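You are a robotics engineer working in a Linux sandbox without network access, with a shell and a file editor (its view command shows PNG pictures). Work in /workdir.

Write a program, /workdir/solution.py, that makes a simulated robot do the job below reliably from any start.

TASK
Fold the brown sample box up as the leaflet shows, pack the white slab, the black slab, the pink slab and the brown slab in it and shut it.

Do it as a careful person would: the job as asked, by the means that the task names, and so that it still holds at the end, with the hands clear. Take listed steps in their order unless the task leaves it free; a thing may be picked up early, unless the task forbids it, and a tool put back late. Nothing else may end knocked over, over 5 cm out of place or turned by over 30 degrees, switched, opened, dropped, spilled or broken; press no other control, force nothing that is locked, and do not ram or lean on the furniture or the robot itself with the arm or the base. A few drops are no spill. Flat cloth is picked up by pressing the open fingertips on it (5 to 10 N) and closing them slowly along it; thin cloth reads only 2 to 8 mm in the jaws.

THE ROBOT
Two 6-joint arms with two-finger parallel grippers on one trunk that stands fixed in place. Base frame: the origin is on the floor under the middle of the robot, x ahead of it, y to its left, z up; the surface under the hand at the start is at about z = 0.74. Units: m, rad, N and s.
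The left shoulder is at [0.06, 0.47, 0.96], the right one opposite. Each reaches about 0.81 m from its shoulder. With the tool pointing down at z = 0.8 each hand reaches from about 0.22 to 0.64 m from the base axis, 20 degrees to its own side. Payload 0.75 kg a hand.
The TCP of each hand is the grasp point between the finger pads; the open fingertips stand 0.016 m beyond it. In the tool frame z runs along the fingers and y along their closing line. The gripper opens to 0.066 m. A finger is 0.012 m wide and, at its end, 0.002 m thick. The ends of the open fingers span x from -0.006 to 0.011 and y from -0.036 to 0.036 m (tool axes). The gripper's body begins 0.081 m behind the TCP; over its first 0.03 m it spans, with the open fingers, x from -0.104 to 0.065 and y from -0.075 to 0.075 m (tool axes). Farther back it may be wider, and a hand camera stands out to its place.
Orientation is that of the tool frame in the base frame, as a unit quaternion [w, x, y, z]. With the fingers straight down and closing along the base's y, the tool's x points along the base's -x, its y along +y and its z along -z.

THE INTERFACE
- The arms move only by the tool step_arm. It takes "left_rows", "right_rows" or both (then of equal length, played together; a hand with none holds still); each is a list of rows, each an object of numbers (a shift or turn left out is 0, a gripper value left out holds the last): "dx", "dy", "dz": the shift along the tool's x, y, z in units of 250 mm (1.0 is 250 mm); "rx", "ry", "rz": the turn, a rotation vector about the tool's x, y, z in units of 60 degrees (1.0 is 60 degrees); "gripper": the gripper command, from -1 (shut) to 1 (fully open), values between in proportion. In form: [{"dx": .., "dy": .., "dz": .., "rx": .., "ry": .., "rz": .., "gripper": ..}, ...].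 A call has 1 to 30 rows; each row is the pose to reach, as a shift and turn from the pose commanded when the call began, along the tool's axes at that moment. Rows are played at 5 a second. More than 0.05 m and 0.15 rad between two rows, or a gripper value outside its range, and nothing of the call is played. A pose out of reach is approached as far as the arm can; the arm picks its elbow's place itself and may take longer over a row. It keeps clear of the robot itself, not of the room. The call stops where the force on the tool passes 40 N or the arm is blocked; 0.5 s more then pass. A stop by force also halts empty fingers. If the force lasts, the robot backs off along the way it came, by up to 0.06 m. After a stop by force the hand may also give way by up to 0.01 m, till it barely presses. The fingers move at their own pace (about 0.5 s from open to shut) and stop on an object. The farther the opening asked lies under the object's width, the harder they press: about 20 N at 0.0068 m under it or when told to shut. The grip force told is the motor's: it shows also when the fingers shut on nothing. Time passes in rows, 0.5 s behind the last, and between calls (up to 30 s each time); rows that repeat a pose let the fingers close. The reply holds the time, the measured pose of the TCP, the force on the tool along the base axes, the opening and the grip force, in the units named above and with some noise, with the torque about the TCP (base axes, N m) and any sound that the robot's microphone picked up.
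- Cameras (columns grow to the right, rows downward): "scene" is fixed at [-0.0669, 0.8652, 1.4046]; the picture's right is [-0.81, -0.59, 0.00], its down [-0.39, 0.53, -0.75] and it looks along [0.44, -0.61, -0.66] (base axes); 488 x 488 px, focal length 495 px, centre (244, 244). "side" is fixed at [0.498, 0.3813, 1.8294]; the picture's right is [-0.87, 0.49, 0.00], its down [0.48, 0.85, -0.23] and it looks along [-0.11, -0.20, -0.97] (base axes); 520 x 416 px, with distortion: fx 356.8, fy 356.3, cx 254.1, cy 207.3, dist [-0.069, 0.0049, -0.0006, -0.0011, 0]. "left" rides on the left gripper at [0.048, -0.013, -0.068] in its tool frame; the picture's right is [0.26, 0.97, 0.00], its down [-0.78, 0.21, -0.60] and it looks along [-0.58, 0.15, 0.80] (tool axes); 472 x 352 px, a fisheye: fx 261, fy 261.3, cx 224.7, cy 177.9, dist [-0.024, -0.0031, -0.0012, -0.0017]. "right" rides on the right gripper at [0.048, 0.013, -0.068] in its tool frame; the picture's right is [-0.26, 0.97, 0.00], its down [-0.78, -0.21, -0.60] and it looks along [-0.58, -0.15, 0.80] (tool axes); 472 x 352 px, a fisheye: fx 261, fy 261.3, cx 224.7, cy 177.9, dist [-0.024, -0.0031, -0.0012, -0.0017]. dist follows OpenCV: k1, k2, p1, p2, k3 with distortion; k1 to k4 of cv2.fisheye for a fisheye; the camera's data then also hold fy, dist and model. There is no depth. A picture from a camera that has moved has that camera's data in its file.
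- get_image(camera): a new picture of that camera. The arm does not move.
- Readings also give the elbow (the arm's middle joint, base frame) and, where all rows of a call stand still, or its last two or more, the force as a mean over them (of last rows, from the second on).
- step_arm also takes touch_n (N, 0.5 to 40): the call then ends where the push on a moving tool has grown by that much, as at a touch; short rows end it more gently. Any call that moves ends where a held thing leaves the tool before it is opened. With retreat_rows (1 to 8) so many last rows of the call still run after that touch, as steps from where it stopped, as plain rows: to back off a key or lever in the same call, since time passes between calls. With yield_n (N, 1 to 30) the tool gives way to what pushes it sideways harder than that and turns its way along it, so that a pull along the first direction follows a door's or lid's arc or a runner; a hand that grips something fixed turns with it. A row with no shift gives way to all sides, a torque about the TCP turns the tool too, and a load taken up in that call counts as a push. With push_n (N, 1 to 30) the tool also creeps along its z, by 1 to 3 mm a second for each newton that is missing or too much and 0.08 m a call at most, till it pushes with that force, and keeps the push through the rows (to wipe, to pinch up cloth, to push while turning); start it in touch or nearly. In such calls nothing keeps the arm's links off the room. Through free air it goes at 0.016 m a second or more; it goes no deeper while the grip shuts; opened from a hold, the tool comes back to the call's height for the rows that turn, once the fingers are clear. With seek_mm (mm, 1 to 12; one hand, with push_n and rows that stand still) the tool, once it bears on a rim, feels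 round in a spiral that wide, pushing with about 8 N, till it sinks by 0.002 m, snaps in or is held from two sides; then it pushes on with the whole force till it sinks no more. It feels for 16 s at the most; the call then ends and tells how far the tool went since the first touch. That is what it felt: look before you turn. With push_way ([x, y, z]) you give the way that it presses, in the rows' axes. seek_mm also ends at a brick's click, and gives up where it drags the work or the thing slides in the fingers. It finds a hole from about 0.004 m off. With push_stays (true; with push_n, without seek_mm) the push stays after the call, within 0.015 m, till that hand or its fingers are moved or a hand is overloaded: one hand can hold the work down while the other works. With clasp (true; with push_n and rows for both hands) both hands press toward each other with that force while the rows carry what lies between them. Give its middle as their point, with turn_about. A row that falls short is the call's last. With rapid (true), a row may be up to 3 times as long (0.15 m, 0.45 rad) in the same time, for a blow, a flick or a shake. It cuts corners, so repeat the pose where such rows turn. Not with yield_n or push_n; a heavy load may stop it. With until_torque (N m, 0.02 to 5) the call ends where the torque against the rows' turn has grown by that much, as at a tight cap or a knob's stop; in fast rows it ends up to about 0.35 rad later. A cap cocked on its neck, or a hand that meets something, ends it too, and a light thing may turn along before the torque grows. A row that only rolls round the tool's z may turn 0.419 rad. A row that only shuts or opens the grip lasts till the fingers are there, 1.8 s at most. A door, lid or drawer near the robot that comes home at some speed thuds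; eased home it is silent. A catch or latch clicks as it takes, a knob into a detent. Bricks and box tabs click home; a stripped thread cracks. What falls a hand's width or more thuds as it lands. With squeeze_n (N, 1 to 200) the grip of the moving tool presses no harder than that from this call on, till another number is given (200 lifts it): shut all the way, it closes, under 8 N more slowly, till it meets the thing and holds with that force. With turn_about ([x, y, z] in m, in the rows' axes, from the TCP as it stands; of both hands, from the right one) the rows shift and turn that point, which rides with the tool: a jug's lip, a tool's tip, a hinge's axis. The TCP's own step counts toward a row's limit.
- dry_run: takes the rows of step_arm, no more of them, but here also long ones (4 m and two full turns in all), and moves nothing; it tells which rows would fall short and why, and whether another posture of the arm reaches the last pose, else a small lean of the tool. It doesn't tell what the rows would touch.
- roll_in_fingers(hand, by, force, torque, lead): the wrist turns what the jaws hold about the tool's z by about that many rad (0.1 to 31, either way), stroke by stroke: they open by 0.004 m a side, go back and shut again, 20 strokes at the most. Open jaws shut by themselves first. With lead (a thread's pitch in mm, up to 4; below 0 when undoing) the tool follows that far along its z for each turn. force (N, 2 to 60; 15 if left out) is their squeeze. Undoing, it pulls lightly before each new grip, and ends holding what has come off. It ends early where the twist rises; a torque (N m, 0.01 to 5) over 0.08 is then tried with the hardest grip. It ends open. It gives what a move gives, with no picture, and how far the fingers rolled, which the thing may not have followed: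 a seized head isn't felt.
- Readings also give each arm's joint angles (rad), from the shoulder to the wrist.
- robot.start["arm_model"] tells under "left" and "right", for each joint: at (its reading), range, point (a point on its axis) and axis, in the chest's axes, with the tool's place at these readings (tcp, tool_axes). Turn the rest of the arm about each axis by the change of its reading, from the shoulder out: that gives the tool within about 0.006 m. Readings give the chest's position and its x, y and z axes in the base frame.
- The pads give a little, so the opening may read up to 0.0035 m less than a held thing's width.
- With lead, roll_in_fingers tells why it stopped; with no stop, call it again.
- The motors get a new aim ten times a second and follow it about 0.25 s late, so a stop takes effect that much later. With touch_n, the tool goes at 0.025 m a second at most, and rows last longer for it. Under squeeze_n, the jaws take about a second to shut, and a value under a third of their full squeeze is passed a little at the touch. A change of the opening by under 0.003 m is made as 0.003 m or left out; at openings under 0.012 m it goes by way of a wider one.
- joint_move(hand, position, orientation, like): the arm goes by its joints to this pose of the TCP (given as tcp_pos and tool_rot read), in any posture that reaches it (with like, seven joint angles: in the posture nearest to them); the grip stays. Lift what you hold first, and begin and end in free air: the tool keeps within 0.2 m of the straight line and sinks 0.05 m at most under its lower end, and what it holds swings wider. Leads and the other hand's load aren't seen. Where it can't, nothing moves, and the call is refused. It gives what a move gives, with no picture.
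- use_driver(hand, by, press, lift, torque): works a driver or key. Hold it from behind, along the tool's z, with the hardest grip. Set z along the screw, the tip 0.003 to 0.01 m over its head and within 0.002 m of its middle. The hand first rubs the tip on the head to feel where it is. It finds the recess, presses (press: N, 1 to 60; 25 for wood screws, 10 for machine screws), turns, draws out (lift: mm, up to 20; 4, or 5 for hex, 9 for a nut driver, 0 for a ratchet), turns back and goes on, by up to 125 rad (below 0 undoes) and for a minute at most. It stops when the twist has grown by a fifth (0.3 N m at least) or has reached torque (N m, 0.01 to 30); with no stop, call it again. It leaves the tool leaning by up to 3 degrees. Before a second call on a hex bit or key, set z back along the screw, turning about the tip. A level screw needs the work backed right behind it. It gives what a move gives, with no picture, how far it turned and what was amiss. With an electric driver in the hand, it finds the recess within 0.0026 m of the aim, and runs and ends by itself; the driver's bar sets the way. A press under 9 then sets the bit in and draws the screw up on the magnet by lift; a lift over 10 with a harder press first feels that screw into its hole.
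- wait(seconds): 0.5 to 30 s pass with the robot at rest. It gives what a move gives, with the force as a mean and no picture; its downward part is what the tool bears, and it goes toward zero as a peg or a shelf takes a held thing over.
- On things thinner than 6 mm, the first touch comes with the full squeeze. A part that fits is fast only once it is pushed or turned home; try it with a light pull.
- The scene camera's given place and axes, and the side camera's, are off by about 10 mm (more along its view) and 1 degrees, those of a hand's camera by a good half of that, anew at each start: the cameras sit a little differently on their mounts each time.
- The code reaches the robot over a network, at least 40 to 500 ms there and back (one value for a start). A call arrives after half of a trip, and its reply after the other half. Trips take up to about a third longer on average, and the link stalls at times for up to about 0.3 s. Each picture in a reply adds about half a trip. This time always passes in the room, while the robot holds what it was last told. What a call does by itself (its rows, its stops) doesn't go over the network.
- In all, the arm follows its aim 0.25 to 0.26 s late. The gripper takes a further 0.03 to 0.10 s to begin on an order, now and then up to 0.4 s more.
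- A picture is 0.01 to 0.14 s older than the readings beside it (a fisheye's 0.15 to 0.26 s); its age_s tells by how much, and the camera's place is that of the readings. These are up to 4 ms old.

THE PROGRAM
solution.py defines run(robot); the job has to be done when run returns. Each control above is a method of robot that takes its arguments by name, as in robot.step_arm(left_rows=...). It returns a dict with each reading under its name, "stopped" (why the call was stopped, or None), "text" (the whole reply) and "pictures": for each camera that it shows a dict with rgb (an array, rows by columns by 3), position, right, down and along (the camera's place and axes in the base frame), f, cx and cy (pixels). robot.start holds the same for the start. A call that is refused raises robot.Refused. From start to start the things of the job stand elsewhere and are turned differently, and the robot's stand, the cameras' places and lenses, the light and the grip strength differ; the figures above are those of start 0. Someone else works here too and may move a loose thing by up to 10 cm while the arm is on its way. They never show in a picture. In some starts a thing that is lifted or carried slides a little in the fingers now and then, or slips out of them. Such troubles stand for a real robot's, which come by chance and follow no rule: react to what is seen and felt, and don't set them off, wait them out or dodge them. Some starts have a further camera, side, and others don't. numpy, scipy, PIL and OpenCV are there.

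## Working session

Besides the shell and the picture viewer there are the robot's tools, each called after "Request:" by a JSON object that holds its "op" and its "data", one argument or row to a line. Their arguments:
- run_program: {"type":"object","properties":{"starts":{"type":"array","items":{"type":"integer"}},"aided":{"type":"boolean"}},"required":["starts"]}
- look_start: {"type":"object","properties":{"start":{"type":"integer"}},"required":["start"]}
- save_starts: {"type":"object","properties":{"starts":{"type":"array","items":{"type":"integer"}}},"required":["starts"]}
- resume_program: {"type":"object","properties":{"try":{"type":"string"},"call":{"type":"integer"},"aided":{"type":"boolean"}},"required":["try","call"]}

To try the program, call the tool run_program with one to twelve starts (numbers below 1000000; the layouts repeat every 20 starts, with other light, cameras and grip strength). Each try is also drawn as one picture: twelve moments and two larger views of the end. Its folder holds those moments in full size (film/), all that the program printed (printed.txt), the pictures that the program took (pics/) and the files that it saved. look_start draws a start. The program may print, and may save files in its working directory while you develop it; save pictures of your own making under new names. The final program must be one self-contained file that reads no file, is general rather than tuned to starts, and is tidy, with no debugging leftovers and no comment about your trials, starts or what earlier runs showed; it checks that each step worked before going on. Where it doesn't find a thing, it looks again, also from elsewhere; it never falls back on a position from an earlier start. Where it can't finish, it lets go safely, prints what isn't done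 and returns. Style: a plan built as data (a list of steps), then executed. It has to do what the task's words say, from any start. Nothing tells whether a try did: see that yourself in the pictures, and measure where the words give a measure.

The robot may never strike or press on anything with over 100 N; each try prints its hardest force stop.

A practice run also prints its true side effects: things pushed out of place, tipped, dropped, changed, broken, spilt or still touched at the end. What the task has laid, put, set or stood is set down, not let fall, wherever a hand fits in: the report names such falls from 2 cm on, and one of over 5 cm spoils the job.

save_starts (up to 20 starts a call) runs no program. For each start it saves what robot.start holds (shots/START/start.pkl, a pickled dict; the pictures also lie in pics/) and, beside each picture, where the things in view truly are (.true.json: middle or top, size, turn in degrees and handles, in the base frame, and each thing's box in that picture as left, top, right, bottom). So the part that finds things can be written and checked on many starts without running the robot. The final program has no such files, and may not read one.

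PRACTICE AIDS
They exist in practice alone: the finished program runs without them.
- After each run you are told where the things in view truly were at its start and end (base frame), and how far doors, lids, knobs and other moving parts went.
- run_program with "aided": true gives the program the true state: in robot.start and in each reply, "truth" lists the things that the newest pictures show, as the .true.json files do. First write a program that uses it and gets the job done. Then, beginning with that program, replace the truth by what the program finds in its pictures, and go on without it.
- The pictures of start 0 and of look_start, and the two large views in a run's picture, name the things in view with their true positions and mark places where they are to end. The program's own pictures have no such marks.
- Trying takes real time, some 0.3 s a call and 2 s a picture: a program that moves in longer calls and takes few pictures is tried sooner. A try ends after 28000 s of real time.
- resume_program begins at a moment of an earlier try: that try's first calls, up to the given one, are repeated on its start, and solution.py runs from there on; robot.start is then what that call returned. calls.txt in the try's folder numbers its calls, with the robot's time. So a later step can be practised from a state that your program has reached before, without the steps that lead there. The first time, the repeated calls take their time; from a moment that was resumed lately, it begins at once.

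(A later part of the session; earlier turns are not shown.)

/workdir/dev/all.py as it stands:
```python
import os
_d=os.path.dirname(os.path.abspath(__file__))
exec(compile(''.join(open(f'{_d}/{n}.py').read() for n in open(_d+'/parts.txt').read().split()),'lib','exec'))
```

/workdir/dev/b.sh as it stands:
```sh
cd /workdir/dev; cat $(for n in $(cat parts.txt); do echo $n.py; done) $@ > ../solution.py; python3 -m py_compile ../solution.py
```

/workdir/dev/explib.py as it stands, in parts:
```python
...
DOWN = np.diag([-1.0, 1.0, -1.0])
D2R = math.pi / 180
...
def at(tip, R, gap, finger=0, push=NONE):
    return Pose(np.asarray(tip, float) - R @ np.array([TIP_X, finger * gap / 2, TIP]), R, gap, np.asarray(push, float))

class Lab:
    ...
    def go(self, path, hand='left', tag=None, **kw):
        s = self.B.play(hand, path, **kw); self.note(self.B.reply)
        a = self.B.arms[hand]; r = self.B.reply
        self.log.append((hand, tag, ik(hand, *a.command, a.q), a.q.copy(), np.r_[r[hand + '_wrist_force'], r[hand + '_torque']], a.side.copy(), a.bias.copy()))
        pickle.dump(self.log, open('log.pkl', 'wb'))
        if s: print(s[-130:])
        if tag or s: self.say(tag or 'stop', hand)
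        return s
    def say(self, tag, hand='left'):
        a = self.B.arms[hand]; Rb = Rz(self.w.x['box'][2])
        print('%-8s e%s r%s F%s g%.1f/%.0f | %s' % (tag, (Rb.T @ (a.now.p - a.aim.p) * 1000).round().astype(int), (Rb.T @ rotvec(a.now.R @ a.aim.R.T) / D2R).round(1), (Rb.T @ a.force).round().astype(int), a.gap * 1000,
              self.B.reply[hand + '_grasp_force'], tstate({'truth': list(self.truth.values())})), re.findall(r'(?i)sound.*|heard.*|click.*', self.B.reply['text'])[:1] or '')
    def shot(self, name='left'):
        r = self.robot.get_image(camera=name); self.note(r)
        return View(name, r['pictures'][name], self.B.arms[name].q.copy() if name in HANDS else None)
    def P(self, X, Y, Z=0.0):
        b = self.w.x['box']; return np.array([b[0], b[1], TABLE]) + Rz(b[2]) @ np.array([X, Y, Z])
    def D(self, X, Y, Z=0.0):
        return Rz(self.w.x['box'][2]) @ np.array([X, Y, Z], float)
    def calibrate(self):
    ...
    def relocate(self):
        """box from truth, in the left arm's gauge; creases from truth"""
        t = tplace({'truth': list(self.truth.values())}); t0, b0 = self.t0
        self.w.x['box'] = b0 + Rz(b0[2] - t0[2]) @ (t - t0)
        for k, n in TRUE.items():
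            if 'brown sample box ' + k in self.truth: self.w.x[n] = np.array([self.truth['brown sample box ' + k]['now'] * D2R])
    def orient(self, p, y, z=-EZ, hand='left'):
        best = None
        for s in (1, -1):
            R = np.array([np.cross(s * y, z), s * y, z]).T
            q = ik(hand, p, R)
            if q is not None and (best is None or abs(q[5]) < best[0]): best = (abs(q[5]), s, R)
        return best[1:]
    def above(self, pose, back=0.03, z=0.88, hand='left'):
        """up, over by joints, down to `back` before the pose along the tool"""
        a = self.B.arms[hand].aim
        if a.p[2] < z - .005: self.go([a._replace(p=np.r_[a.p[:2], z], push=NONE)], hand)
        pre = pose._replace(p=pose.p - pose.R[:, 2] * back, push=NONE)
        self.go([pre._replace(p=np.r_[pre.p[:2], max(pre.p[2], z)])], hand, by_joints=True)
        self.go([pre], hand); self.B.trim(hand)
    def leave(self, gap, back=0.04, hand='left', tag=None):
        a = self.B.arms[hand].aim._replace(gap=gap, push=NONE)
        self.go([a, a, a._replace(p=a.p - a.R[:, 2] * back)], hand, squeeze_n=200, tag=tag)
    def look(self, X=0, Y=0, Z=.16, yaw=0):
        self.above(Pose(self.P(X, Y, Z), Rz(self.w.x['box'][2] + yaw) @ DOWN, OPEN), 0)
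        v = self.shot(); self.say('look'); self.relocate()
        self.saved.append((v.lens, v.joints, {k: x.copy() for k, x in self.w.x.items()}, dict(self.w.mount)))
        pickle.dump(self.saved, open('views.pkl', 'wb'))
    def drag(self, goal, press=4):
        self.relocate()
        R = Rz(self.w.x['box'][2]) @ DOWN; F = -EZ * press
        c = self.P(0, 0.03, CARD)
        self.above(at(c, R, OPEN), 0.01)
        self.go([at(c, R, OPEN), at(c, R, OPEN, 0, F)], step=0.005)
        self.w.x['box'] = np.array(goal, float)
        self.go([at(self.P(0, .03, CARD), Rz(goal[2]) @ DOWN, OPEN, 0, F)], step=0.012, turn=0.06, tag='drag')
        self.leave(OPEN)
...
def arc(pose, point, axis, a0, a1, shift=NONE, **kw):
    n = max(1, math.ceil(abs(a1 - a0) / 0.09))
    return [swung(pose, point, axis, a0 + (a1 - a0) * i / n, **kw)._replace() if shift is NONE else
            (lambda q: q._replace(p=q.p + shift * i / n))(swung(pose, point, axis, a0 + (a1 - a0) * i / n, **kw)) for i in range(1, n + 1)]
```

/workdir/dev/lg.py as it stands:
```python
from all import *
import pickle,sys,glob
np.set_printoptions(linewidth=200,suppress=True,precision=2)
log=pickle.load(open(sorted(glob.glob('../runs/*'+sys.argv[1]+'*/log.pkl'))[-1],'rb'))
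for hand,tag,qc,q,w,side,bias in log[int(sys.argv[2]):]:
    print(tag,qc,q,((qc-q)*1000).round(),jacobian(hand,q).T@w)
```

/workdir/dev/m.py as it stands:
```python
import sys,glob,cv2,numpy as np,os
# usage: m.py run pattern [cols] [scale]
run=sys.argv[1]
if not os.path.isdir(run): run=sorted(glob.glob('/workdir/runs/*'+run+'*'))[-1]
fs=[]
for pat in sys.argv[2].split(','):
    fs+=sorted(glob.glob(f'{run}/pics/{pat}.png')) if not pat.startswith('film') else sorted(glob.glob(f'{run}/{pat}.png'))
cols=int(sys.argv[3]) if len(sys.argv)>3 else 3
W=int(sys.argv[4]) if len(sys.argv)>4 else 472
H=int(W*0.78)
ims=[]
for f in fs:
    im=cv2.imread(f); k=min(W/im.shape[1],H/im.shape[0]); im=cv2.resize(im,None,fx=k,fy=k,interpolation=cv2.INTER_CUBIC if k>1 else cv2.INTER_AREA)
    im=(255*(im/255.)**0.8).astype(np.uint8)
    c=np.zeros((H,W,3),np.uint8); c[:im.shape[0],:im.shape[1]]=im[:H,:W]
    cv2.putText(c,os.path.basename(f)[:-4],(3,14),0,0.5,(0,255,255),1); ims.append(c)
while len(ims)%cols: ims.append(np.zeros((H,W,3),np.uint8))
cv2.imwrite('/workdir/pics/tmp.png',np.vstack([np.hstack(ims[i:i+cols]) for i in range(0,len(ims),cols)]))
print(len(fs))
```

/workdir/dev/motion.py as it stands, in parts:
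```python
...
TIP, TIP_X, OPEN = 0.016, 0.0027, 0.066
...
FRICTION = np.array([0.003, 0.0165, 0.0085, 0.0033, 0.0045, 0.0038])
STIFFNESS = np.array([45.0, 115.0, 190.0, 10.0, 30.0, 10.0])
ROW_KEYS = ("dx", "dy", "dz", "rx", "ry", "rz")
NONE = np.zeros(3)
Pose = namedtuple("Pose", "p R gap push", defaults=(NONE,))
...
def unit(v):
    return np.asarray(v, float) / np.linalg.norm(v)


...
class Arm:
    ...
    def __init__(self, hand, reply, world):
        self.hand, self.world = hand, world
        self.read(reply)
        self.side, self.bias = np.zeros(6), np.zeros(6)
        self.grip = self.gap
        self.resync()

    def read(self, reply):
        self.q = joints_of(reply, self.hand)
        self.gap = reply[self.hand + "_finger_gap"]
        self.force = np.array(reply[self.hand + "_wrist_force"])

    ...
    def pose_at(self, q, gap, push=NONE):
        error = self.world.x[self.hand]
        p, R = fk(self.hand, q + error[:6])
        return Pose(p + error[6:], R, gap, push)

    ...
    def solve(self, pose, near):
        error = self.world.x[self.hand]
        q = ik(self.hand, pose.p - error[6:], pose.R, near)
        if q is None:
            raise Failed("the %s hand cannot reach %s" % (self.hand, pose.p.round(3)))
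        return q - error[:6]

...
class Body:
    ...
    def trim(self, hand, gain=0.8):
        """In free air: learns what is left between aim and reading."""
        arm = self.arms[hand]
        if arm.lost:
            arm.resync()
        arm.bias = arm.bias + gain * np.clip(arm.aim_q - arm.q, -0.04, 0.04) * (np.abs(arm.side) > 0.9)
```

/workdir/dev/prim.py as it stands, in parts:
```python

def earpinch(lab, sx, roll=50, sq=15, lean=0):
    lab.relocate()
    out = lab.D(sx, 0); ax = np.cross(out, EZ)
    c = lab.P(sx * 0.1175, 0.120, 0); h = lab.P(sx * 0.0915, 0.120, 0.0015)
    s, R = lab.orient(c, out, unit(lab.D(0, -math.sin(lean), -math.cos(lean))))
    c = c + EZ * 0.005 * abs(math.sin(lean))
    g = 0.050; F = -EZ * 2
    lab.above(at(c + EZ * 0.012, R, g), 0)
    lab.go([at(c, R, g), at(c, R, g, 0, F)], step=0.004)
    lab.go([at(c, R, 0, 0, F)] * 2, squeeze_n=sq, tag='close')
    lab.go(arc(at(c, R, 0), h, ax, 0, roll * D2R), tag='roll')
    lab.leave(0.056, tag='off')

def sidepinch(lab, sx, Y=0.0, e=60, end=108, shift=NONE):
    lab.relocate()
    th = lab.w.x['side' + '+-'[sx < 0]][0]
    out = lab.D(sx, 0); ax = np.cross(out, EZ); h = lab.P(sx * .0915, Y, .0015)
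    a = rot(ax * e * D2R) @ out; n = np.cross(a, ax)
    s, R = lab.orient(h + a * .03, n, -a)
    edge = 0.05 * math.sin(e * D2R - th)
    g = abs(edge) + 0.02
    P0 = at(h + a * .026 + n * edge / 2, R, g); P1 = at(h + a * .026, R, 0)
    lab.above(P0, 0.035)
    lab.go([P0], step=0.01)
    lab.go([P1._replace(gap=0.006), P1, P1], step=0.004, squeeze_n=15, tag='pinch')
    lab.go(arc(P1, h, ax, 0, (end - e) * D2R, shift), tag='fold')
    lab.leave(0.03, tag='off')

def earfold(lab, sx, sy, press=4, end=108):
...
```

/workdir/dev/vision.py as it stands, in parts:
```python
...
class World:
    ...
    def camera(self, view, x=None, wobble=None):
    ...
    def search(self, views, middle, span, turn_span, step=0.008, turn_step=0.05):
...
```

Request:
{"op": "run_program", "data": {
  "starts": [11],
  "aided": true
}}

```text
start 11: the program crashed; ended at 121 s after 52 calls; force stops 0; side effects: none; picture: runs/012_start11/film.png
truly, at the start (base frame, m): brown sample box middle [0.375, 0.269, 0.741], turned 1.0 degrees; white slab middle [0.456, -0.212, 0.759], turned 10.0 degrees; brown sample box inside top [0.375, 0.271, 0.743], turned 1.0 degrees; black slab middle [0.545, -0.199, 0.759], turned 5.0 degrees; pink slab middle [0.441, -0.108, 0.759], turned 7.0 degrees; brown slab middle [0.53, -0.095, 0.759], turned 12.0 degrees; sample job board middle [0.493, -0.154, 0.744], turned 8.0 degrees; brown sample box inner wall middle [0.379, 0.09, 0.741], turned to 0.0 degrees (shut 90.0, open 0.0); brown sample box front wall middle [0.378, 0.147, 0.741], turned to -0.0 degrees (shut 90.0, open 0.0); brown sample box left side middle [0.257, 0.266, 0.741], turned to 0.0 degrees (shut 90.0, open 0.0); brown sample box wall top middle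 [0.378, 0.118, 0.741], turned to -0.0 degrees (shut 90.0, open 0.0); brown sample box left front ear middle [0.261, 0.144, 0.741], turned to -0.0 degrees (shut 90.0, open 0.0); brown sample box right side middle [0.492, 0.272, 0.741], turned to 0.0 degrees (shut 90.0, open 0.0); brown sample box right front ear middle [0.495, 0.15, 0.741], turned to -0.0 degrees (shut 90.0, open 0.0); brown sample box back wall middle [0.371, 0.391, 0.741], turned to -0.0 degrees (shut 90.0, open 0.0); brown sample box left back ear middle [0.255, 0.388, 0.741], turned to 0.0 degrees (shut 90.0, open 0.0)
truly, at the end (base frame, m): brown sample box middle [0.4, 0.258, 0.741], turned 4.0 degrees; white slab middle [0.456, -0.212, 0.759], turned 10.0 degrees; brown sample box inside top [0.4, 0.259, 0.743], turned 4.0 degrees; black slab middle [0.545, -0.199, 0.759], turned 5.0 degrees; pink slab middle [0.441, -0.108, 0.759], turned 7.0 degrees; brown slab middle [0.53, -0.095, 0.759], turned 12.0 degrees; brown sample box right side middle [0.517, 0.267, 0.742], turned to 0.0 degrees (shut 90.0, open 0.0); brown sample box front wall middle [0.409, 0.136, 0.742], turned to 0.0 degrees (shut 90.0, open 0.0); brown sample box back wall middle [0.39, 0.379, 0.741], turned to 0.0 degrees (shut 90.0, open 0.0); brown sample box left side middle [0.283, 0.249, 0.742], turned to 0.3 degrees (shut 90.0, open 0.0); brown sample box wall top middle [0.411, 0.107, 0.742], turned to -0.0 degrees (shut 90.0, open 0.0); brown sample box right front ear middle [0.526, 0.144, 0.742], turned to 0.0 degrees (shut 90.0, open 0.0); brown sample box right back ear middle [0.507, 0.388, 0.742], turned to 0.0 degrees (shut 90.0, open 0.0); brown sample box left front ear middle [0.293, 0.126, 0.742],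 turned to -0.0 degrees (shut 90.0, open 0.0); brown sample box inner wall middle [0.414, 0.079, 0.742], turned to -0.0 degrees (shut 90.0, open 0.0); brown sample box left back ear middle [0.274, 0.37, 0.742], turned to 0.6 degrees (shut 90.0, open 0.0)
truly, parts that move: brown sample box inner wall turns from 90 (shut) to 0 (open) degrees: 0 at the start, 0 to 0 on the way, -0 at the end; brown sample box front wall turns from 90 (shut) to 0 (open) degrees: -0 at the start, -0 to -0 on the way, 0 at the end; brown sample box left side turns from 90 (shut) to 0 (open) degrees: 0 at the start, -0.4 to 0.3 on the way, 0.3 at the end; brown sample box wall top turns from 90 (shut) to 0 (open) degrees: -0 at the start, -0 to -0 on the way, -0 at the end; brown sample box left front ear turns from 90 (shut) to 0 (open) degrees: -0 at the start, -0 to -0 on the way, -0 at the end; brown sample box right side turns from 90 (shut) to 0 (open) degrees: 0 at the start, 0 to 0.6 on the way, 0 at the end; brown sample box right front ear turns from 90 (shut) to 0 (open) degrees: -0 at the start, -0 to -0 on the way, 0 at the end; brown sample box back wall turns from 90 (shut) to 0 (open) degrees: -0 at the start, -0 to -0 on the way, 0 at the end
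f reach, approached as far as the arm can: row 1 (row 1: the arm would meet the robot's body; short by 0.008 m and 0.0 rad)
stop     e[0 0 0] r[0. 0. 0.] F[-1 -3  6] g64.8/0 | box 409,259,742 y3 t0 S-=0 S+=0 BE-=0 BE+=0 W+=0 
out of reach, approached as far as the arm can: row 4 (row 4: the arm would meet the robot's body; short by 0.004 m and 0.0 rad)
pinch    e[0 0 0] r[0. 0. 0.] F[-2 -1  6] g48.8/0 | box 409,259,742 y3 t0 S-=0 S+=0 BE-=0 BE+=0 W+=0 
out of reach, approached as far as the arm can: row 1 (row 1: the arm would meet the robot's body; short by 0.021 m and 0.035 rad)
fold     e[0 0 0] r[0. 0. 0.] F[0 0 5] g24.4/0 | box 409,259,742 y3 t0 S-=0 S+=0 BE-=0 BE+=0 W+=0 
off      e[-2  2  0] r[ 0.4  0.2 -0. ] F[ 3 -6 -8] g29.8/0 | box 409,259,742 y3 t0 S-=0 S+=0 BE-=0 BE+=0 W+=0 
look     e[0 0 0] r[0. 0. 0.] F[-8  6  0] g65.8/0 | box 409,259,742 y3 t0 S-=0 S+=0 BE-=0 BE+=0 W+=0 
close    e[3 0 3] r[-0.  -0.6 -0.1] F[-6 -1 14] g0.0/4 | box 407,258,742 y3 t0 S-=0 BE-=0 W+=0 
roll     e[-1  0  0] r[ 0.7  0.7 -0.2] F[5 0 7] g0.0/5 | box 406,258,742 y3 t0 S-=0 BE-=0 W+=0 
off      e[ 0  0 -1] r[0.2 0.4 0.1] F[  9  -2 -12] g55.8/0 | box 400,258,741 y4 t0 S-=0 BE-=0 W+=0 
look     e[ 0 -3  1] r[-0.1  0.1 -0.2] F[-10   7  -1] g64.8/0 | box 400,258,741 y4 t0 S-=0 BE-=0 W+=0 
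Traceback (most recent call last):
  File "solution.py", line 724, in run
    sidepinch(lab, 1, Y=-.04, shift=np.array([.03, 0, 0])); lab.look()
    ~~~~~~~~~^^^^^^^^^^^^^^^^^^^^^^^^^^^^^^^^^^^^^^^^^^^^^
  File "solution.py", line 691, in sidepinch
    lab.above(P0, 0.035)
    ~~~~~~~~~^^^^^^^^^^^
  File "solution.py", line 642, in above
    self.go([pre._replace(p=np.r_[pre.p[:2], max(pre.p[2], z)])], hand, by_joints=True)
    ~~~~~~~^^^^^^^^^^^^^^^^^^^^^^^^^^^^^^^^^^^^^^^^^^^^^^^^^^^^^^^^^^^^^^^^^^^^^^^^^^^^
  File "solution.py", line 589, in go
    s = self.B.play(hand, path, **kw); self.note(self.B.reply)
  File "solution.py", line 212, in play
    plan = arm.plan(path, step, turn, by_joints)
  File "solution.py", line 176, in plan
    q = self.solve(pose, np.zeros(6) if by_joints else old.q)
  File "solution.py", line 167, in solve
    raise Failed("the %s hand cannot reach %s" % (self.hand, pose.p.round(3)))
<run_path>.Failed: the left hand cannot reach [0.6 0.2 0.9]
```

```bash
cd /workdir && head -12 runs/012_start11/printed.txt; python3 dev/m.py 012 '0[1-9]*' 4 380
```

```text
calib q0.83 [-0.4 -4.9 -6.8 34.6 35.  -6.9 -0.  -0.4 -4. ] [-2.   2.8  0.7]
drag     e[-4 -3  0] r[ 0.3  0.7 -1. ] F[-14   5  15] g66.0/0 | box 403,260,741 y2 t0 BE+=0 
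look     e[ 1 -4  2] r[ 0.1 -0.3 -0. ] F[-7  6 -3] g66.0/0 | box 406,260,742 y2 t0 BE+=0 
close    e[-1  2 -1] r[ 0.2 -0.  -0.4] F[ 4 -1  8] g44.8/14 | box 404,261,742 y3 t0 BE+=0 
stopped in row 6 (left hand): the held thing left the tool; the commanded pose is now the measured one
roll     e[0 0 0] r[0. 0. 0.] F[ 1  0 -1] g25.2/0 | box 404,259,742 y3 t0 S-=0 S+=0 BE-=0 BE+=0 W+=0 
off      e[-2  0  1] r[ 0.2 -0.3 -0. ] F[ -2   0 -10] g56.0/0 | box 409,259,742 y3 t0 S-=0 S+=0 BE-=0 BE+=0 W+=0 
look     e[0 0 0] r[0. 0. 0.] F[-10   8   0] g64.8/0 | box 409,259,742 y3 t0 S-=0 S+=0 BE-=0 BE+=0 W+=0 
out of reach, approached as far as the arm can: row 4 (row 4: the arm would meet the robot's body; short by 0.021 m and 0.0 rad)
stop     e[0 0 0] r[0. 0. 0.] F[ 1 -2  7] g64.8/0 | box 409,259,742 y3 t0 S-=0 S+=0 BE-=0 BE+=0 W+=0 
out of reach, approached as far as the arm can: row 1 (row 1: the arm would meet the robot's body; short by 0.008 m and 0.0 rad)
stop     e[0 0 0] r[0. 0. 0.] F[-1 -3  6] g64.8/0 | box 409,259,742 y3 t0 S-=0 S+=0 BE-=0 BE+=0 W+=0 
7
```

View /workdir/runs/012_start11/film.png

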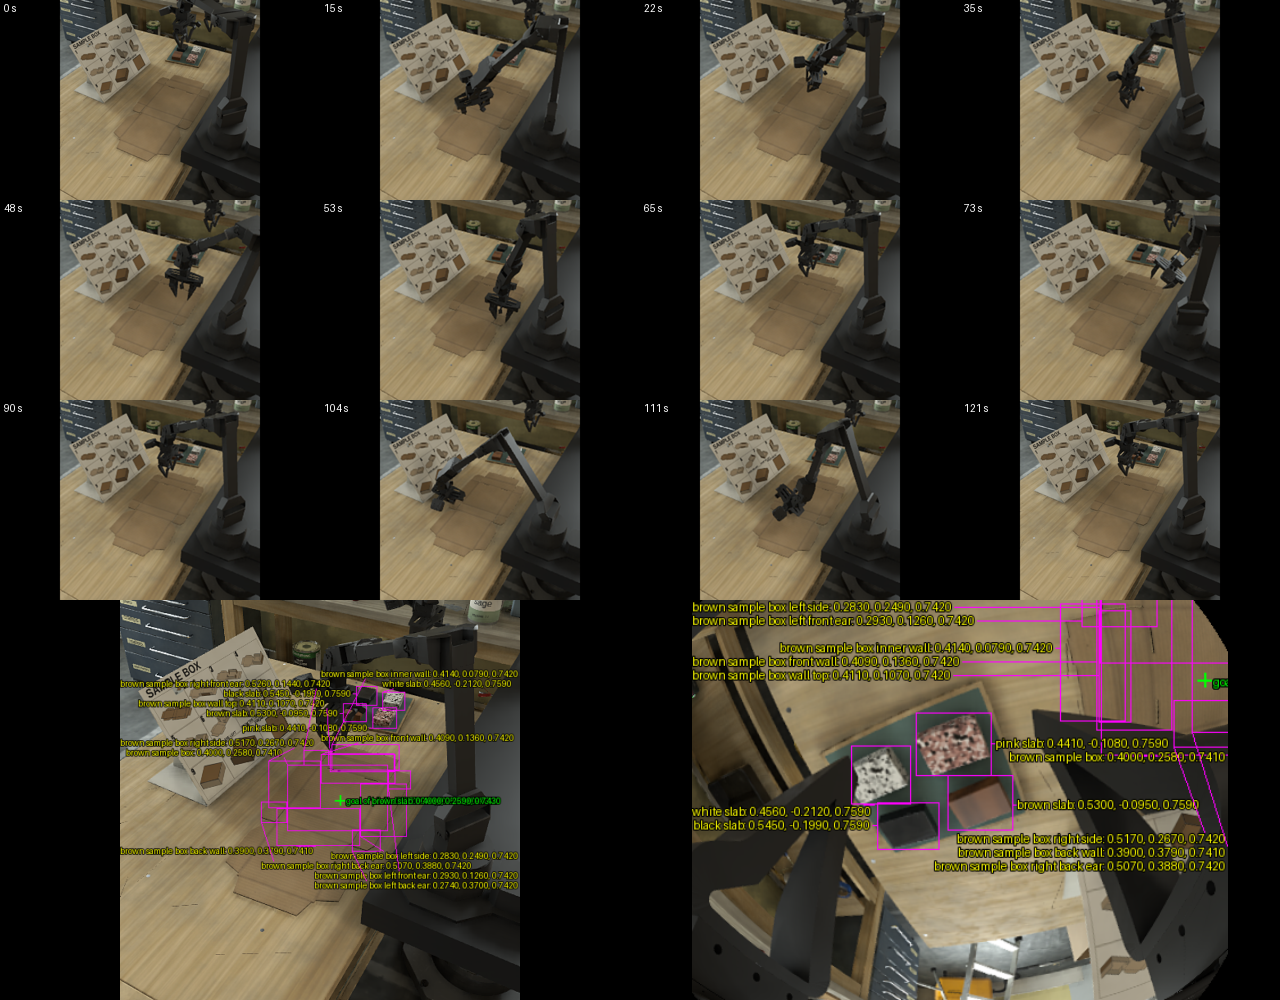

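```bash
cd /workdir/dev && python3 - <<'EOF'
s=open('prim.py').read()
s=s.replace("""    lab.go([at(c, R, g), at(c, R, g, 0, F)], step=0.004)
    lab.go([at(c, R, 0, 0, F)] * 2, squeeze_n=sq, tag='close')
""","""    lab.go([at(c + EZ * .002, R, g)], step=0.005, tag='near')
    lab.go([at(c + EZ * .002, R, g)] * 6, push_n=4, push_way=(R.T @ -EZ).tolist(), tag='seat'); print(re.sub(r'(?m)^(right|chest|left_).*\\n?', '', lab.B.reply['text']))
    lab.L.lost = True; c = c + EZ * .002
    lab.go([at(c, R, 0)] * 2, squeeze_n=sq, tag='close')
    if lab.L.gap < .04: lab.leave(0.056); return False
""").replace("""    lab.leave(0.056, tag='off')
""","""    lab.leave(0.056, tag='off'); return True
""")
open('prim.py','w').write(s)
EOF
cat > exp_g.py <<'EOF'

def run(robot):
    lab = Lab(robot); lab.calibrate()
    lab.drag([.415, .28, 0]); lab.look()
    earpinch(lab, -1, roll=54); lab.look()
    if lab.w.x['side-'][0] < .3: return
    sidepinch(lab, -1, e=68, shift=np.array([-.06, 0, 0])); lab.look()
    earpinch(lab, 1, lean=.35, roll=54); lab.look()
    if lab.w.x['side+'][0] < .3: return
    sidepinch(lab, 1, e=68, Y=.02, shift=np.array([.03, 0, 0])); lab.look()
    earfold(lab, 1, -1); lab.look()
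    earfold(lab, -1, -1, press=0); lab.look()
EOF
sh b.sh exp_g.py
```

```text
(no output)
```

Request:
{"op": "run_program", "data": {
  "starts": [11],
  "aided": true
}}

```text
start 11: the program ran to its end; ended at 69 s after 32 calls; force stops 0; side effects: none; picture: runs/013_start11/film.png
truly, at the start (base frame, m): brown sample box middle [0.375, 0.269, 0.741], turned 1.0 degrees; white slab middle [0.456, -0.212, 0.759], turned 10.0 degrees; brown sample box inside top [0.375, 0.271, 0.743], turned 1.0 degrees; black slab middle [0.545, -0.199, 0.759], turned 5.0 degrees; pink slab middle [0.441, -0.108, 0.759], turned 7.0 degrees; brown slab middle [0.53, -0.095, 0.759], turned 12.0 degrees; sample job board middle [0.493, -0.154, 0.744], turned 8.0 degrees; brown sample box inner wall middle [0.379, 0.09, 0.741], turned to 0.0 degrees (shut 90.0, open 0.0); brown sample box front wall middle [0.378, 0.147, 0.741], turned to -0.0 degrees (shut 90.0, open 0.0); brown sample box left side middle [0.257, 0.266, 0.741], turned to 0.0 degrees (shut 90.0, open 0.0); brown sample box wall top middle [0.378, 0.118, 0.741], turned to -0.0 degrees (shut 90.0, open 0.0); brown sample box left front ear middle [0.261, 0.144, 0.741], turned to -0.0 degrees (shut 90.0, open 0.0); brown sample box right side middle [0.492, 0.272, 0.741], turned to 0.0 degrees (shut 90.0, open 0.0); brown sample box right front ear middle [0.495, 0.15, 0.741], turned to -0.0 degrees (shut 90.0, open 0.0); brown sample box back wall middle [0.371, 0.391, 0.741], turned to -0.0 degrees (shut 90.0, open 0.0); brown sample box left back ear middle [0.255, 0.388, 0.741], turned to 0.0 degrees (shut 90.0, open 0.0)
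truly, at the end (base frame, m): brown sample box middle [0.412, 0.268, 0.742], turned 4.0 degrees; white slab middle [0.456, -0.212, 0.759], turned 10.0 degrees; brown sample box inside top [0.412, 0.27, 0.743], turned 4.0 degrees; black slab middle [0.545, -0.199, 0.759], turned 5.0 degrees; pink slab middle [0.441, -0.108, 0.759], turned 7.0 degrees; brown slab middle [0.53, -0.095, 0.759], turned 12.0 degrees; brown sample box right side middle [0.529, 0.276, 0.742], turned to 0.0 degrees (shut 90.0, open 0.0); brown sample box left side middle [0.295, 0.26, 0.742], turned to -0.0 degrees (shut 90.0, open 0.0); brown sample box front wall middle [0.421, 0.146, 0.742], turned to -0.0 degrees (shut 90.0, open 0.0); brown sample box back wall middle [0.404, 0.39, 0.741], turned to 0.0 degrees (shut 90.0, open 0.0); brown sample box wall top middle [0.423, 0.118, 0.741], turned to 0.0 degrees (shut 90.0, open 0.0); brown sample box right front ear middle [0.538, 0.154, 0.742], turned to 0.0 degrees (shut 90.0, open 0.0); brown sample box right back ear middle [0.521, 0.398, 0.742], turned to 0.0 degrees (shut 90.0, open 0.0); brown sample box left front ear middle [0.304, 0.138, 0.742], turned to 0.0 degrees (shut 90.0, open 0.0); brown sample box left back ear middle [0.287, 0.382, 0.742], turned to 0.0 degrees (shut 90.0, open 0.0); brown sample box inner wall middle [0.425, 0.089, 0.741], turned to 0.0 degrees (shut 90.0, open 0.0)
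truly, parts that move: brown sample box inner wall turns from 90 (shut) to 0 (open) degrees: 0 at the start, 0 to 0 on the way, 0 at the end; brown sample box front wall turns from 90 (shut) to 0 (open) degrees: -0 at the start, -0 to -0 on the way, -0 at the end; brown sample box left side turns from 90 (shut) to 0 (open) degrees: 0 at the start, 0 to 0 on the way, -0 at the end; brown sample box wall top turns from 90 (shut) to 0 (open) degrees: -0 at the start, -0 to -0 on the way, 0 at the end; brown sample box left front ear turns from 90 (shut) to 0 (open) degrees: -0 at the start, -0 to -0 on the way, 0 at the end; brown sample box right side turns from 90 (shut) to 0 (open) degrees: 0 at the start, 0 to 0 on the way, 0 at the end; brown sample box right front ear turns from 90 (shut) to 0 (open) degrees: -0 at the start, -0 to -0 on the way, 0 at the end; brown sample box back wall turns from 90 (shut) to 0 (open) degrees: -0 at the start, -0 to -0 on the way, 0 at the end
calib q0.83 [ -0.2  -2.2  -3.3  34.8  32.3 -12.5   0.1  -0.4  -2.6] [-2.6  3.   0.8]
drag     e[-4 -5  0] r[ 0.2  0.5 -1.1] F[-14   4  14] g66.0/0 | box 412,267,741 y3 t0  
look     e[-1 -5 -1] r[ 0.2  0.  -0.3] F[ 0  1 -8] g66.0/0 | box 415,268,742 y4 t0  
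near     e[ 1  1 -1] r[ 0.1 -0.1  0.3] F[4 0 7] g51.8/0 | box 415,268,742 y4 t0  
seat     e[ 1  1 -1] r[ 0.1 -0.2  0.3] F[ 1  0 11] g51.6/0 | box 415,268,742 y4 t0  
clock: 53.5
left joints allow a turn about the tool's z of: [1.92, -4.189]

close    e[ 0  1 -1] r[ 0.1 -0.2  0.4] F[ 1 -1 12] g0.0/15 | box 417,268,742 y4 t0  
look     e[0 0 0] r[0. 0. 0.] F[-11   7  -1] g64.2/0 | box 412,268,742 y4 t0
```

```bash
cd /workdir/dev && python3 - <<'EOF'
s=open('motion.py').read()
s=s.replace("""        self.grip = self.gap
""","""        self.grip, self.fix = self.gap, (np.eye(3), NONE)
""")
s=s.replace("""        return Pose(p + error[6:], R, gap, push)""","""        return Pose(self.fix[0] @ (p + error[6:]) + self.fix[1], self.fix[0] @ R, gap, push)""")
s=s.replace("""ik(self.hand, pose.p - error[6:], pose.R, near)""","""ik(self.hand, self.fix[0].T @ (pose.p - self.fix[1]) - error[6:], self.fix[0].T @ pose.R, near)""")
open('motion.py','w').write(s)
s=open('explib.py').read()
a=s.index("    def look(self"); b=s.index("    def drag(self")
s=s[:a]+'''    def see(self, spread=(.003, .003, .02), creases={}, reaches=(8, 5, 3, 2), tag='see', search=None):
        w = self.w; v = self.shot(); before = {k: x.copy() for k, x in w.x.items()}
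        if search: w.search([v], w.x['box'], *search)
        q = w.fit([v], {'box': (w.x['box'].copy(), spread), **{k: (w.x[k].copy(), s) for k, s in creases.items()}}, reaches)
        c = w.camera(v, wobble=np.zeros(6))[0]; M = rot(v.wobble[3:])
        self.L.fix = (M, c + v.wobble[:3] - M @ c)
        mine = {k: x.copy() for k, x in w.x.items()}; self.relocate(); true = dict(w.x); w.x.update(mine)
        print('%s q%.2f moved%s err%s wob%s%s' % (tag, q, (mine['box'] - before['box']) * [1000, 1000, 57], (mine['box'] - true['box']) * [1000, 1000, 57], v.wobble[:3] * 1000, v.wobble[3:] / D2R),
              ' '.join('%s %.0f/%.0f' % (k, mine[k][0] / D2R, true[k][0] / D2R) for k in creases))
        self.saved.append((tag, v.lens, v.joints, before, mine, true, dict(w.mount)))
        pickle.dump(self.saved, open('views.pkl', 'wb'))
        return q
    def look(self, X=0, Y=0, Z=.16, yaw=0):
        self.above(Pose(self.P(X, Y, Z), Rz(self.w.x['box'][2] + yaw) @ DOWN, OPEN), 0)
        v = self.shot(); self.say('look'); before = {k: x.copy() for k, x in self.w.x.items()}; self.relocate()
        self.saved.append(('look', v.lens, v.joints, before, None, {k: x.copy() for k, x in self.w.x.items()}, dict(self.w.mount)))
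        pickle.dump(self.saved, open('views.pkl', 'wb'))
'''+s[b:]
s=s.replace("""        self.go([pre], hand); self.B.trim(hand)""","""        self.B.arms[hand].fix = (np.eye(3), NONE)
        self.go([pre, pre], hand); self.B.trim(hand)""")
open('explib.py','w').write(s)
s=open('prim.py').read()
a=s.index("def earpinch"); b=s.index("def sidepinch")
s=s[:a]+'''def earpinch(lab, sx, roll=50, sq=15, lean=0):
    g = 0.054
    def spot():
        out = lab.D(sx, 0); c = lab.P(sx * (0.0930 + g / 2), 0.122, 0.005 * abs(math.sin(lean)))
        return out, c, lab.orient(c, out, unit(lab.D(0, -math.sin(lean), -math.cos(lean))))[1]
    out, c, R = spot()
    lab.above(at(c + EZ * 0.016, R, g), 0)
    lab.see()
    out, c, R = spot(); F = -EZ * 3
    lab.go([at(c + EZ * .006, R, g)], step=0.005, tag='near'); lab.B.trim('left')
    lab.go([at(c - EZ * .001, R, g), at(c - EZ * .001, R, g, 0, F)], step=0.004, tag='seat')
    lab.see()
    lab.go([at(c - EZ * .001, R, 0, 0, F)] * 2, squeeze_n=sq, tag='close')
    if lab.L.gap < .04: lab.leave(0.056); return False
    h = c - out * .026 + EZ * (TABLE + .0015 - c[2])
    lab.go(arc(at(c, R, 0), h, np.cross(out, EZ), 0, roll * D2R), tag='roll')
    lab.leave(0.056, tag='off'); return True

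'''+s[b:]
open('prim.py','w').write(s)
EOF
sh b.sh exp_g.py
```

```text
(no output)
```

Request:
{"op": "run_program", "data": {
  "starts": [11],
  "aided": true
}}

```text
start 11: the program ran to its end; ended at 72 s after 35 calls; force stops 0; side effects: sample box back is still touched; picture: runs/014_start11/film.png
truly, at the start (base frame, m): brown sample box middle [0.375, 0.269, 0.741], turned 1.0 degrees; white slab middle [0.456, -0.212, 0.759], turned 10.0 degrees; brown sample box inside top [0.375, 0.271, 0.743], turned 1.0 degrees; black slab middle [0.545, -0.199, 0.759], turned 5.0 degrees; pink slab middle [0.441, -0.108, 0.759], turned 7.0 degrees; brown slab middle [0.53, -0.095, 0.759], turned 12.0 degrees; sample job board middle [0.493, -0.154, 0.744], turned 8.0 degrees; brown sample box inner wall middle [0.379, 0.09, 0.741], turned to 0.0 degrees (shut 90.0, open 0.0); brown sample box front wall middle [0.378, 0.147, 0.741], turned to -0.0 degrees (shut 90.0, open 0.0); brown sample box left side middle [0.257, 0.266, 0.741], turned to 0.0 degrees (shut 90.0, open 0.0); brown sample box wall top middle [0.378, 0.118, 0.741], turned to -0.0 degrees (shut 90.0, open 0.0); brown sample box left front ear middle [0.261, 0.144, 0.741], turned to -0.0 degrees (shut 90.0, open 0.0); brown sample box right side middle [0.492, 0.272, 0.741], turned to 0.0 degrees (shut 90.0, open 0.0); brown sample box right front ear middle [0.495, 0.15, 0.741], turned to -0.0 degrees (shut 90.0, open 0.0); brown sample box back wall middle [0.371, 0.391, 0.741], turned to -0.0 degrees (shut 90.0, open 0.0); brown sample box left back ear middle [0.255, 0.388, 0.741], turned to 0.0 degrees (shut 90.0, open 0.0)
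truly, at the end (base frame, m): brown sample box middle [0.529, 0.338, 0.96], turned 91.0 degrees; white slab middle [0.456, -0.212, 0.759], turned 10.0 degrees; brown sample box inside top [0.527, 0.336, 0.96], turned 91.0 degrees; black slab middle [0.545, -0.199, 0.759], turned 5.0 degrees; pink slab middle [0.441, -0.108, 0.759], turned 7.0 degrees; brown slab middle [0.53, -0.095, 0.759], turned 12.0 degrees; brown sample box left back ear middle [0.408, 0.291, 0.852], turned to -0.0 degrees (shut 90.0, open 0.0); brown sample box back wall middle [0.407, 0.339, 0.958], turned to 4.8 degrees (shut 90.0, open 0.0); brown sample box left side middle [0.53, 0.288, 0.854], turned to 0.8 degrees (shut 90.0, open 0.0); brown sample box left lid wing middle [0.287, 0.29, 0.862], turned to 0.1 degrees (shut 90.0, open 0.0); brown sample box lid middle [0.29, 0.335, 0.959], turned to -1.9 degrees (shut 90.0, open 0.0); brown sample box right back ear middle [0.407, 0.39, 1.064], turned to 0.0 degrees (shut 90.0, open 0.0); brown sample box right lid wing middle [0.286, 0.38, 1.056], turned to 0.0 degrees (shut 90.0, open 0.0); brown sample box right side middle [0.528, 0.387, 1.066], turned to 0.0 degrees (shut 90.0, open 0.0); brown sample box left front ear middle [0.652, 0.285, 0.856], turned to 1.1 degrees (shut 90.0, open 0.0); brown sample box lid flap middle [0.177, 0.333, 0.96], turned to 0.0 degrees (shut 90.0, open 0.0)
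truly, parts that move: brown sample box inner wall turns from 90 (shut) to 0 (open) degrees: 0 at the start, 0 to 0 on the way, -0 at the end; brown sample box front wall turns from 90 (shut) to 0 (open) degrees: -0 at the start, -0 to 4.1 on the way, 4.1 at the end; brown sample box left side turns from 90 (shut) to 0 (open) degrees: 0 at the start, 0 to 0.9 on the way, 0.8 at the end; brown sample box wall top turns from 90 (shut) to 0 (open) degrees: -0 at the start, -0 to -0 on the way, 0 at the end; brown sample box left front ear turns from 90 (shut) to 0 (open) degrees: -0 at the start, -0 to 1.1 on the way, 1.1 at the end; brown sample box right side turns from 90 (shut) to 0 (open) degrees: 0 at the start, 0 to 0 on the way, 0 at the end; brown sample box right front ear turns from 90 (shut) to 0 (open) degrees: -0 at the start, -0 to -0 on the way, 0 at the end; brown sample box back wall turns from 90 (shut) to 0 (open) degrees: -0 at the start, -4 to 6.8 on the way, 4.8 at the end
calib q0.82 [-0.9 -7.1 -3.6 36.3 35.5 -8.7  0.1 -0.6 -4.2] [-2.5  3.1  0.8]
drag     e[-4 -4  0] r[ 0.2  0.5 -0.8] F[-15   3  18] g66.0/0 | box 413,268,741 y3 t0  
look     e[-1 -4 -1] r[ 0.4 -0.1  0. ] F[ 0  2 -8] g66.0/0 | box 416,268,742 y3 t0  
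see q0.74 moved[-0.1 -1.4 -0.5] err[-0.1 -1.4 -0.5] wob[0.  0.2 0.3][-0.8 -0.1  0.1] 
near     e[ 1 -1  1] r[ 0.  -0.2  0.3] F[-7  6  6] g54.0/0 | box 416,268,742 y3 t0  
seat     e[ 4 -2  2] r[-0.2 -0.7  0.3] F[-1  1 20] g53.2/0 | box 416,268,742 y3 t0  
see q0.62 moved[ 0.4 -0.1  0.1] err[ 0.3 -1.5 -0.5] wob[-0.1  0.   0.3][-0.7 -0.3 -0. ] 
close    e[ 4 -1  3] r[-0.3 -0.6  0.2] F[-8  4 19] g47.6/13 | box 416,268,742 y3 t0 S-=0 BE-=0 W-=0 
roll     e[ 0 -2 -2] r[-0.8 -0.3  0.3] F[-12   3   5] g0.4/0 | box 409,269,742 y4 t0 S-=0 BE-=0 W-=0 
off      e[-1  0 -2] r[-0.4 -0.1  0.3] F[-13   2   5] g56.0/0 | box 445,272,752 y4 t3 S-=0 BW=-2 LID=-1 W-=0 
look     e[-2  1 -6] r[-0.1  1.  -0.4] F[12 -9 -3] g64.8/0 | box 529,338,960 y91 t65 S-=0 FE-=1 FW=4 BW=4 LID=-1 W-=0
```

```bash
cd /workdir && ls runs/014_start11/pics; python3 dev/m.py 014 '02[5-9]*,03*,04*' 3 520; cd dev; python3 lg.py 014 12
```

```text
000_left.json
000_left.png
000_right.json
000_right.png
000_scene.json
000_scene.png
000_side.json
000_side.png
002_left.json
002_left.png
005_left.json
005_left.png
007_left.json
007_left.png
010_left.json
010_left.png
013_left.json
013_left.png
015_left.json
015_left.png
028_left.json
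028_left.png
032_left.json
032_left.png
036_left.json
036_left.png
045_left.json
045_left.png
4
None [-0.42  0.22  1.83 -0.03  1.02 -0.41] [-0.42  0.27  1.85 -0.03  1.01 -0.42] [  4. -47. -17.  -1.  10.   4.] [-0.    3.26  2.27  0.16 -0.12  0.04]
None [-0.5   0.22  1.75 -0.03  1.09 -0.49] [-0.5   0.27  1.77 -0.03  1.08 -0.5 ] [  2. -44. -17.  -4.  12.   5.] [ 0.2   2.89  1.86  0.   -0.22 -0.04]
None [-0.5   0.22  1.75 -0.03  1.09 -0.49] [-0.5   0.27  1.77 -0.03  1.08 -0.5 ] [  6. -42. -13.  -4.   8.   8.] [ 0.59  2.87  2.04  0.21 -0.1  -0.01]
None [-0.36 -0.22  2.41 -0.04  0.88  1.16] [-0.36 -0.19  2.41 -0.04  0.88  1.15] [  4. -32.   1.  -3.   1.   5.] [-0.28 -0.33 -4.11 -0.13 -2.12  0.03]
None [-0.36  0.17  2.52 -0.04  0.42  1.16] [-0.36  0.17  2.51 -0.04  0.42  1.16] [ 4. -4.  7. -1. -4.  4.] [-0.24 -1.99 -2.27 -0.18 -0.42 -0.06]
near [-0.37  0.22  2.5  -0.01  0.38  1.12] [-0.37  0.22  2.51 -0.    0.39  1.11] [ 1. -2. -7. -7. -7. 10.] [ 0.55  0.63  3.85  0.08  2.08 -0.06]
seat [-0.37  0.26  2.51 -0.01  0.35  1.13] [-0.37  0.25  2.51 -0.    0.35  1.11] [ 1. 10.  1. -9. -6. 16.] [ 0.38 -4.71 -1.8  -0.01  0.22 -0.17]
close [-0.37  0.26  2.51 -0.02  0.36  1.14] [-0.37  0.25  2.51 -0.01  0.36  1.13] [  1.  11.  -1. -12.   1.  16.] [ 0.08 -3.32  1.59  0.09  1.34 -0.  ]
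roll [-0.18  0.76  1.78 -0.24  1.5   1.45] [-0.18  0.76  1.8  -0.24  1.49  1.44] [  4.  -2. -12.  -2.  14.   5.] [-0.64  0.73  4.05  0.4   1.94 -0.  ]
off [-0.16  0.76  1.65 -0.22  1.63  1.43] [-0.17  0.76  1.67 -0.22  1.62  1.42] [  4.  -3. -17.  -1.  14.   3.] [-0.7   0.67  4.14  0.05  2.09  0.  ]
None [-0.17  0.54  1.65 -0.23  1.82  1.39] [-0.16  0.59  1.66 -0.22  1.81  1.39] [ -3. -50. -10. -10.   7.  -0.] [ 0.1   2.54  0.99  0.57 -1.47 -0.05]
None [-0.52  0.25  1.76 -0.03  1.09 -0.56] [-0.51  0.3   1.76 -0.04  1.09 -0.55] [ -4. -49.   3.   5.  -4. -14.] [-0.19  0.24 -4.67 -0.21 -3.08  0.06]
None [-0.51  0.24  1.77 -0.05  1.08 -0.55] [-0.51  0.28  1.77 -0.05  1.08 -0.55] [  2. -46.   2.   0.  -4.  -2.] [-0.23  0.55 -3.97 -0.05 -2.73  0.07]
```

View /workdir/pics/tmp.png

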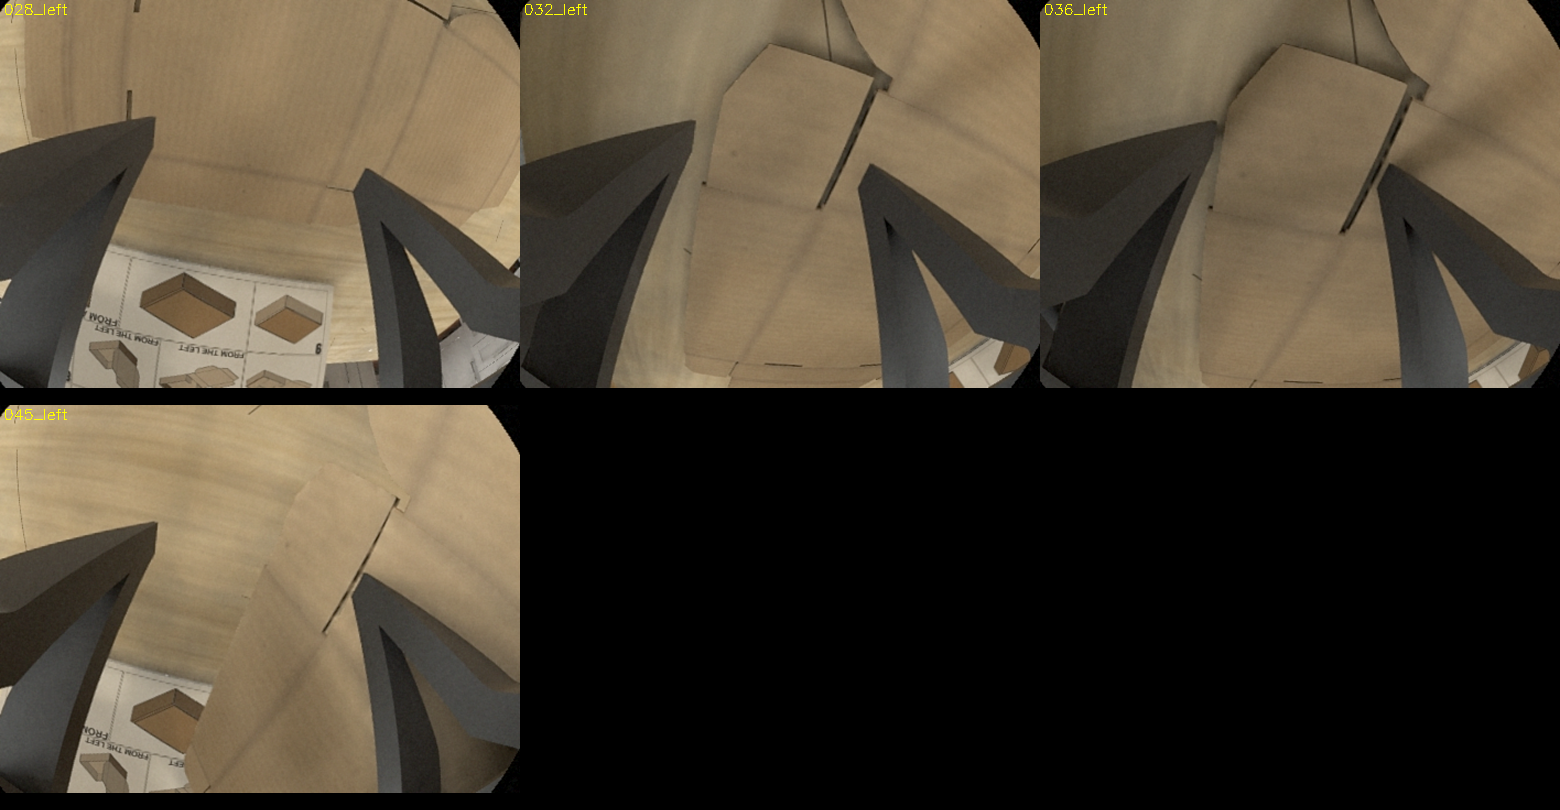

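```bash
cd /workdir/dev
python3 - <<'EOF'
s=open('motion.py').read()
s=s.replace("[45.0, 115.0, 190.0, 10.0, 30.0, 10.0]","[80.0, 180.0, 330.0, 20.0, 50.0, 20.0]")
open('motion.py','w').write(s)
s=open('explib.py').read()
a=s.index("    def leave(self")
s=s[:a]+'''    def hover(self, target, height=0.009, see=True, **kw):
        """comes to just above target() so that no joint turns back on the rest of the way"""
        L = self.L; pose = target()
        self.above(pose._replace(p=pose.p + EZ * .04), 0)
        q = L.solve(pose, L.aim_q)
        d = L.solve(pose._replace(p=pose.p + EZ * height), q) - q
        d = np.where(d < 0, -1, 1) * np.maximum(np.abs(d), [.006, .006, .006, .004, .006, .004])
        self.go([L.pose_at(q + d * k, pose.gap) for k in (3, 2)]); self.B.trim('left')
        self.go([L.pose_at(q + d, pose.gap)] * 2); self.B.trim('left', 1.0); L.aim_q = L.q.copy()
        if see: self.see(**kw)
'''+s[a:]
open('explib.py','w').write(s)
s=open('prim.py').read()
a=s.index("def earpinch"); b=s.index("def sidepinch")
s=s[:a]+'''def earpinch(lab, sx, roll=40, sq=12, lean=0):
    g = 0.054
    def spot():
        out = lab.D(sx, 0); c = lab.P(sx * (0.0932 + g / 2), 0.122, 0.005 * abs(math.sin(lean)))
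        return at(c, lab.orient(c, out, unit(lab.D(0, -math.sin(lean), -math.cos(lean))))[1], g)
    lab.hover(spot)
    P = spot(); F = -EZ * 6; out = lab.D(sx, 0); s = np.sign(P.R[:, 1] @ out)
    lab.go([P, P._replace(push=F)], step=0.004, tag='seat')
    lab.go([P._replace(push=F, gap=0)] * 2, squeeze_n=sq, tag='close')
    if lab.L.gap < .04: lab.leave(0.03); return False
    h = lab.P(sx * .0915, .122, .0015)
    lab.go(arc(P._replace(gap=0), h, np.cross(out, EZ), 0, roll * D2R, EZ * .006), tag='roll')
    a = lab.L.aim; ok = lab.L.gap > .04
    if ok: lab.go([a._replace(gap=.05, p=a.p + a.R[:, 1] * s * .003)] * 2, squeeze_n=200)
    lab.leave(0.05 if ok else .01, tag='off'); return ok

def straddle(lab, hinge, out0, width, press=12, sq=7, tilt0=2.6, roll=17, m=0.009, turn=0.05, pushn=True):
    def spot():
        out = lab.D(*out0); h = lab.P(*hinge, CARD); s, R0 = lab.orient(h, out)
        return at(h - out * m, rot(-np.cross(out, EZ) * tilt0 * D2R) @ R0, OPEN, -s)
    lab.hover(spot)
    P = spot(); out = lab.D(*out0); ax = np.cross(out, EZ); s = np.sign(P.R[:, 1] @ out); F = -EZ * press
    inner = lab.P(*hinge, CARD) - out * m
    lab.go([P, P._replace(push=F)], step=0.004, tag='seat')
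    lab.go([P._replace(push=F, gap=0)] * 2, squeeze_n=sq, tag='close')
    g = lab.L.gap
    if g < width: lab.leave(0.03); return False
    pivot = inner + out * (OPEN - g) / 2
    if pushn:
        lab.go(arc(P._replace(gap=0, push=F), pivot, ax, 0, roll * D2R), turn=turn, push_n=press, push_way=(P.R.T @ -EZ).tolist(), tag='roll'); lab.L.lost = True
    else:
        lab.go(arc(P._replace(gap=0, push=F), pivot, ax, 0, roll * D2R), turn=turn, tag='roll')
    a = lab.L.aim; ok = lab.L.gap > width - .003
    lab.go([a._replace(p=a.p + EZ * .012, push=NONE)], step=.006)
    lab.leave(0.03, tag='off'); return ok

'''+s[b:]
open('prim.py','w').write(s)
EOF
cat > exp_g.py <<'EOF'

def run(robot):
    lab = Lab(robot); lab.calibrate()
    lab.drag([.405, .28, 0]); lab.look()
    for kw in (dict(), dict(pushn=False), dict(sq=5, press=10), dict(tilt0=3.4), dict(sq=10, press=15)):
        print(kw)
        straddle(lab, (-.0915, 0), (-1, 0), .0503, **kw); lab.shot(); lab.relocate()
    for i in range(3):
        earpinch(lab, -1, roll=17); lab.shot(); lab.relocate()
EOF
sh b.sh exp_g.py
```

```text
(no output)
```

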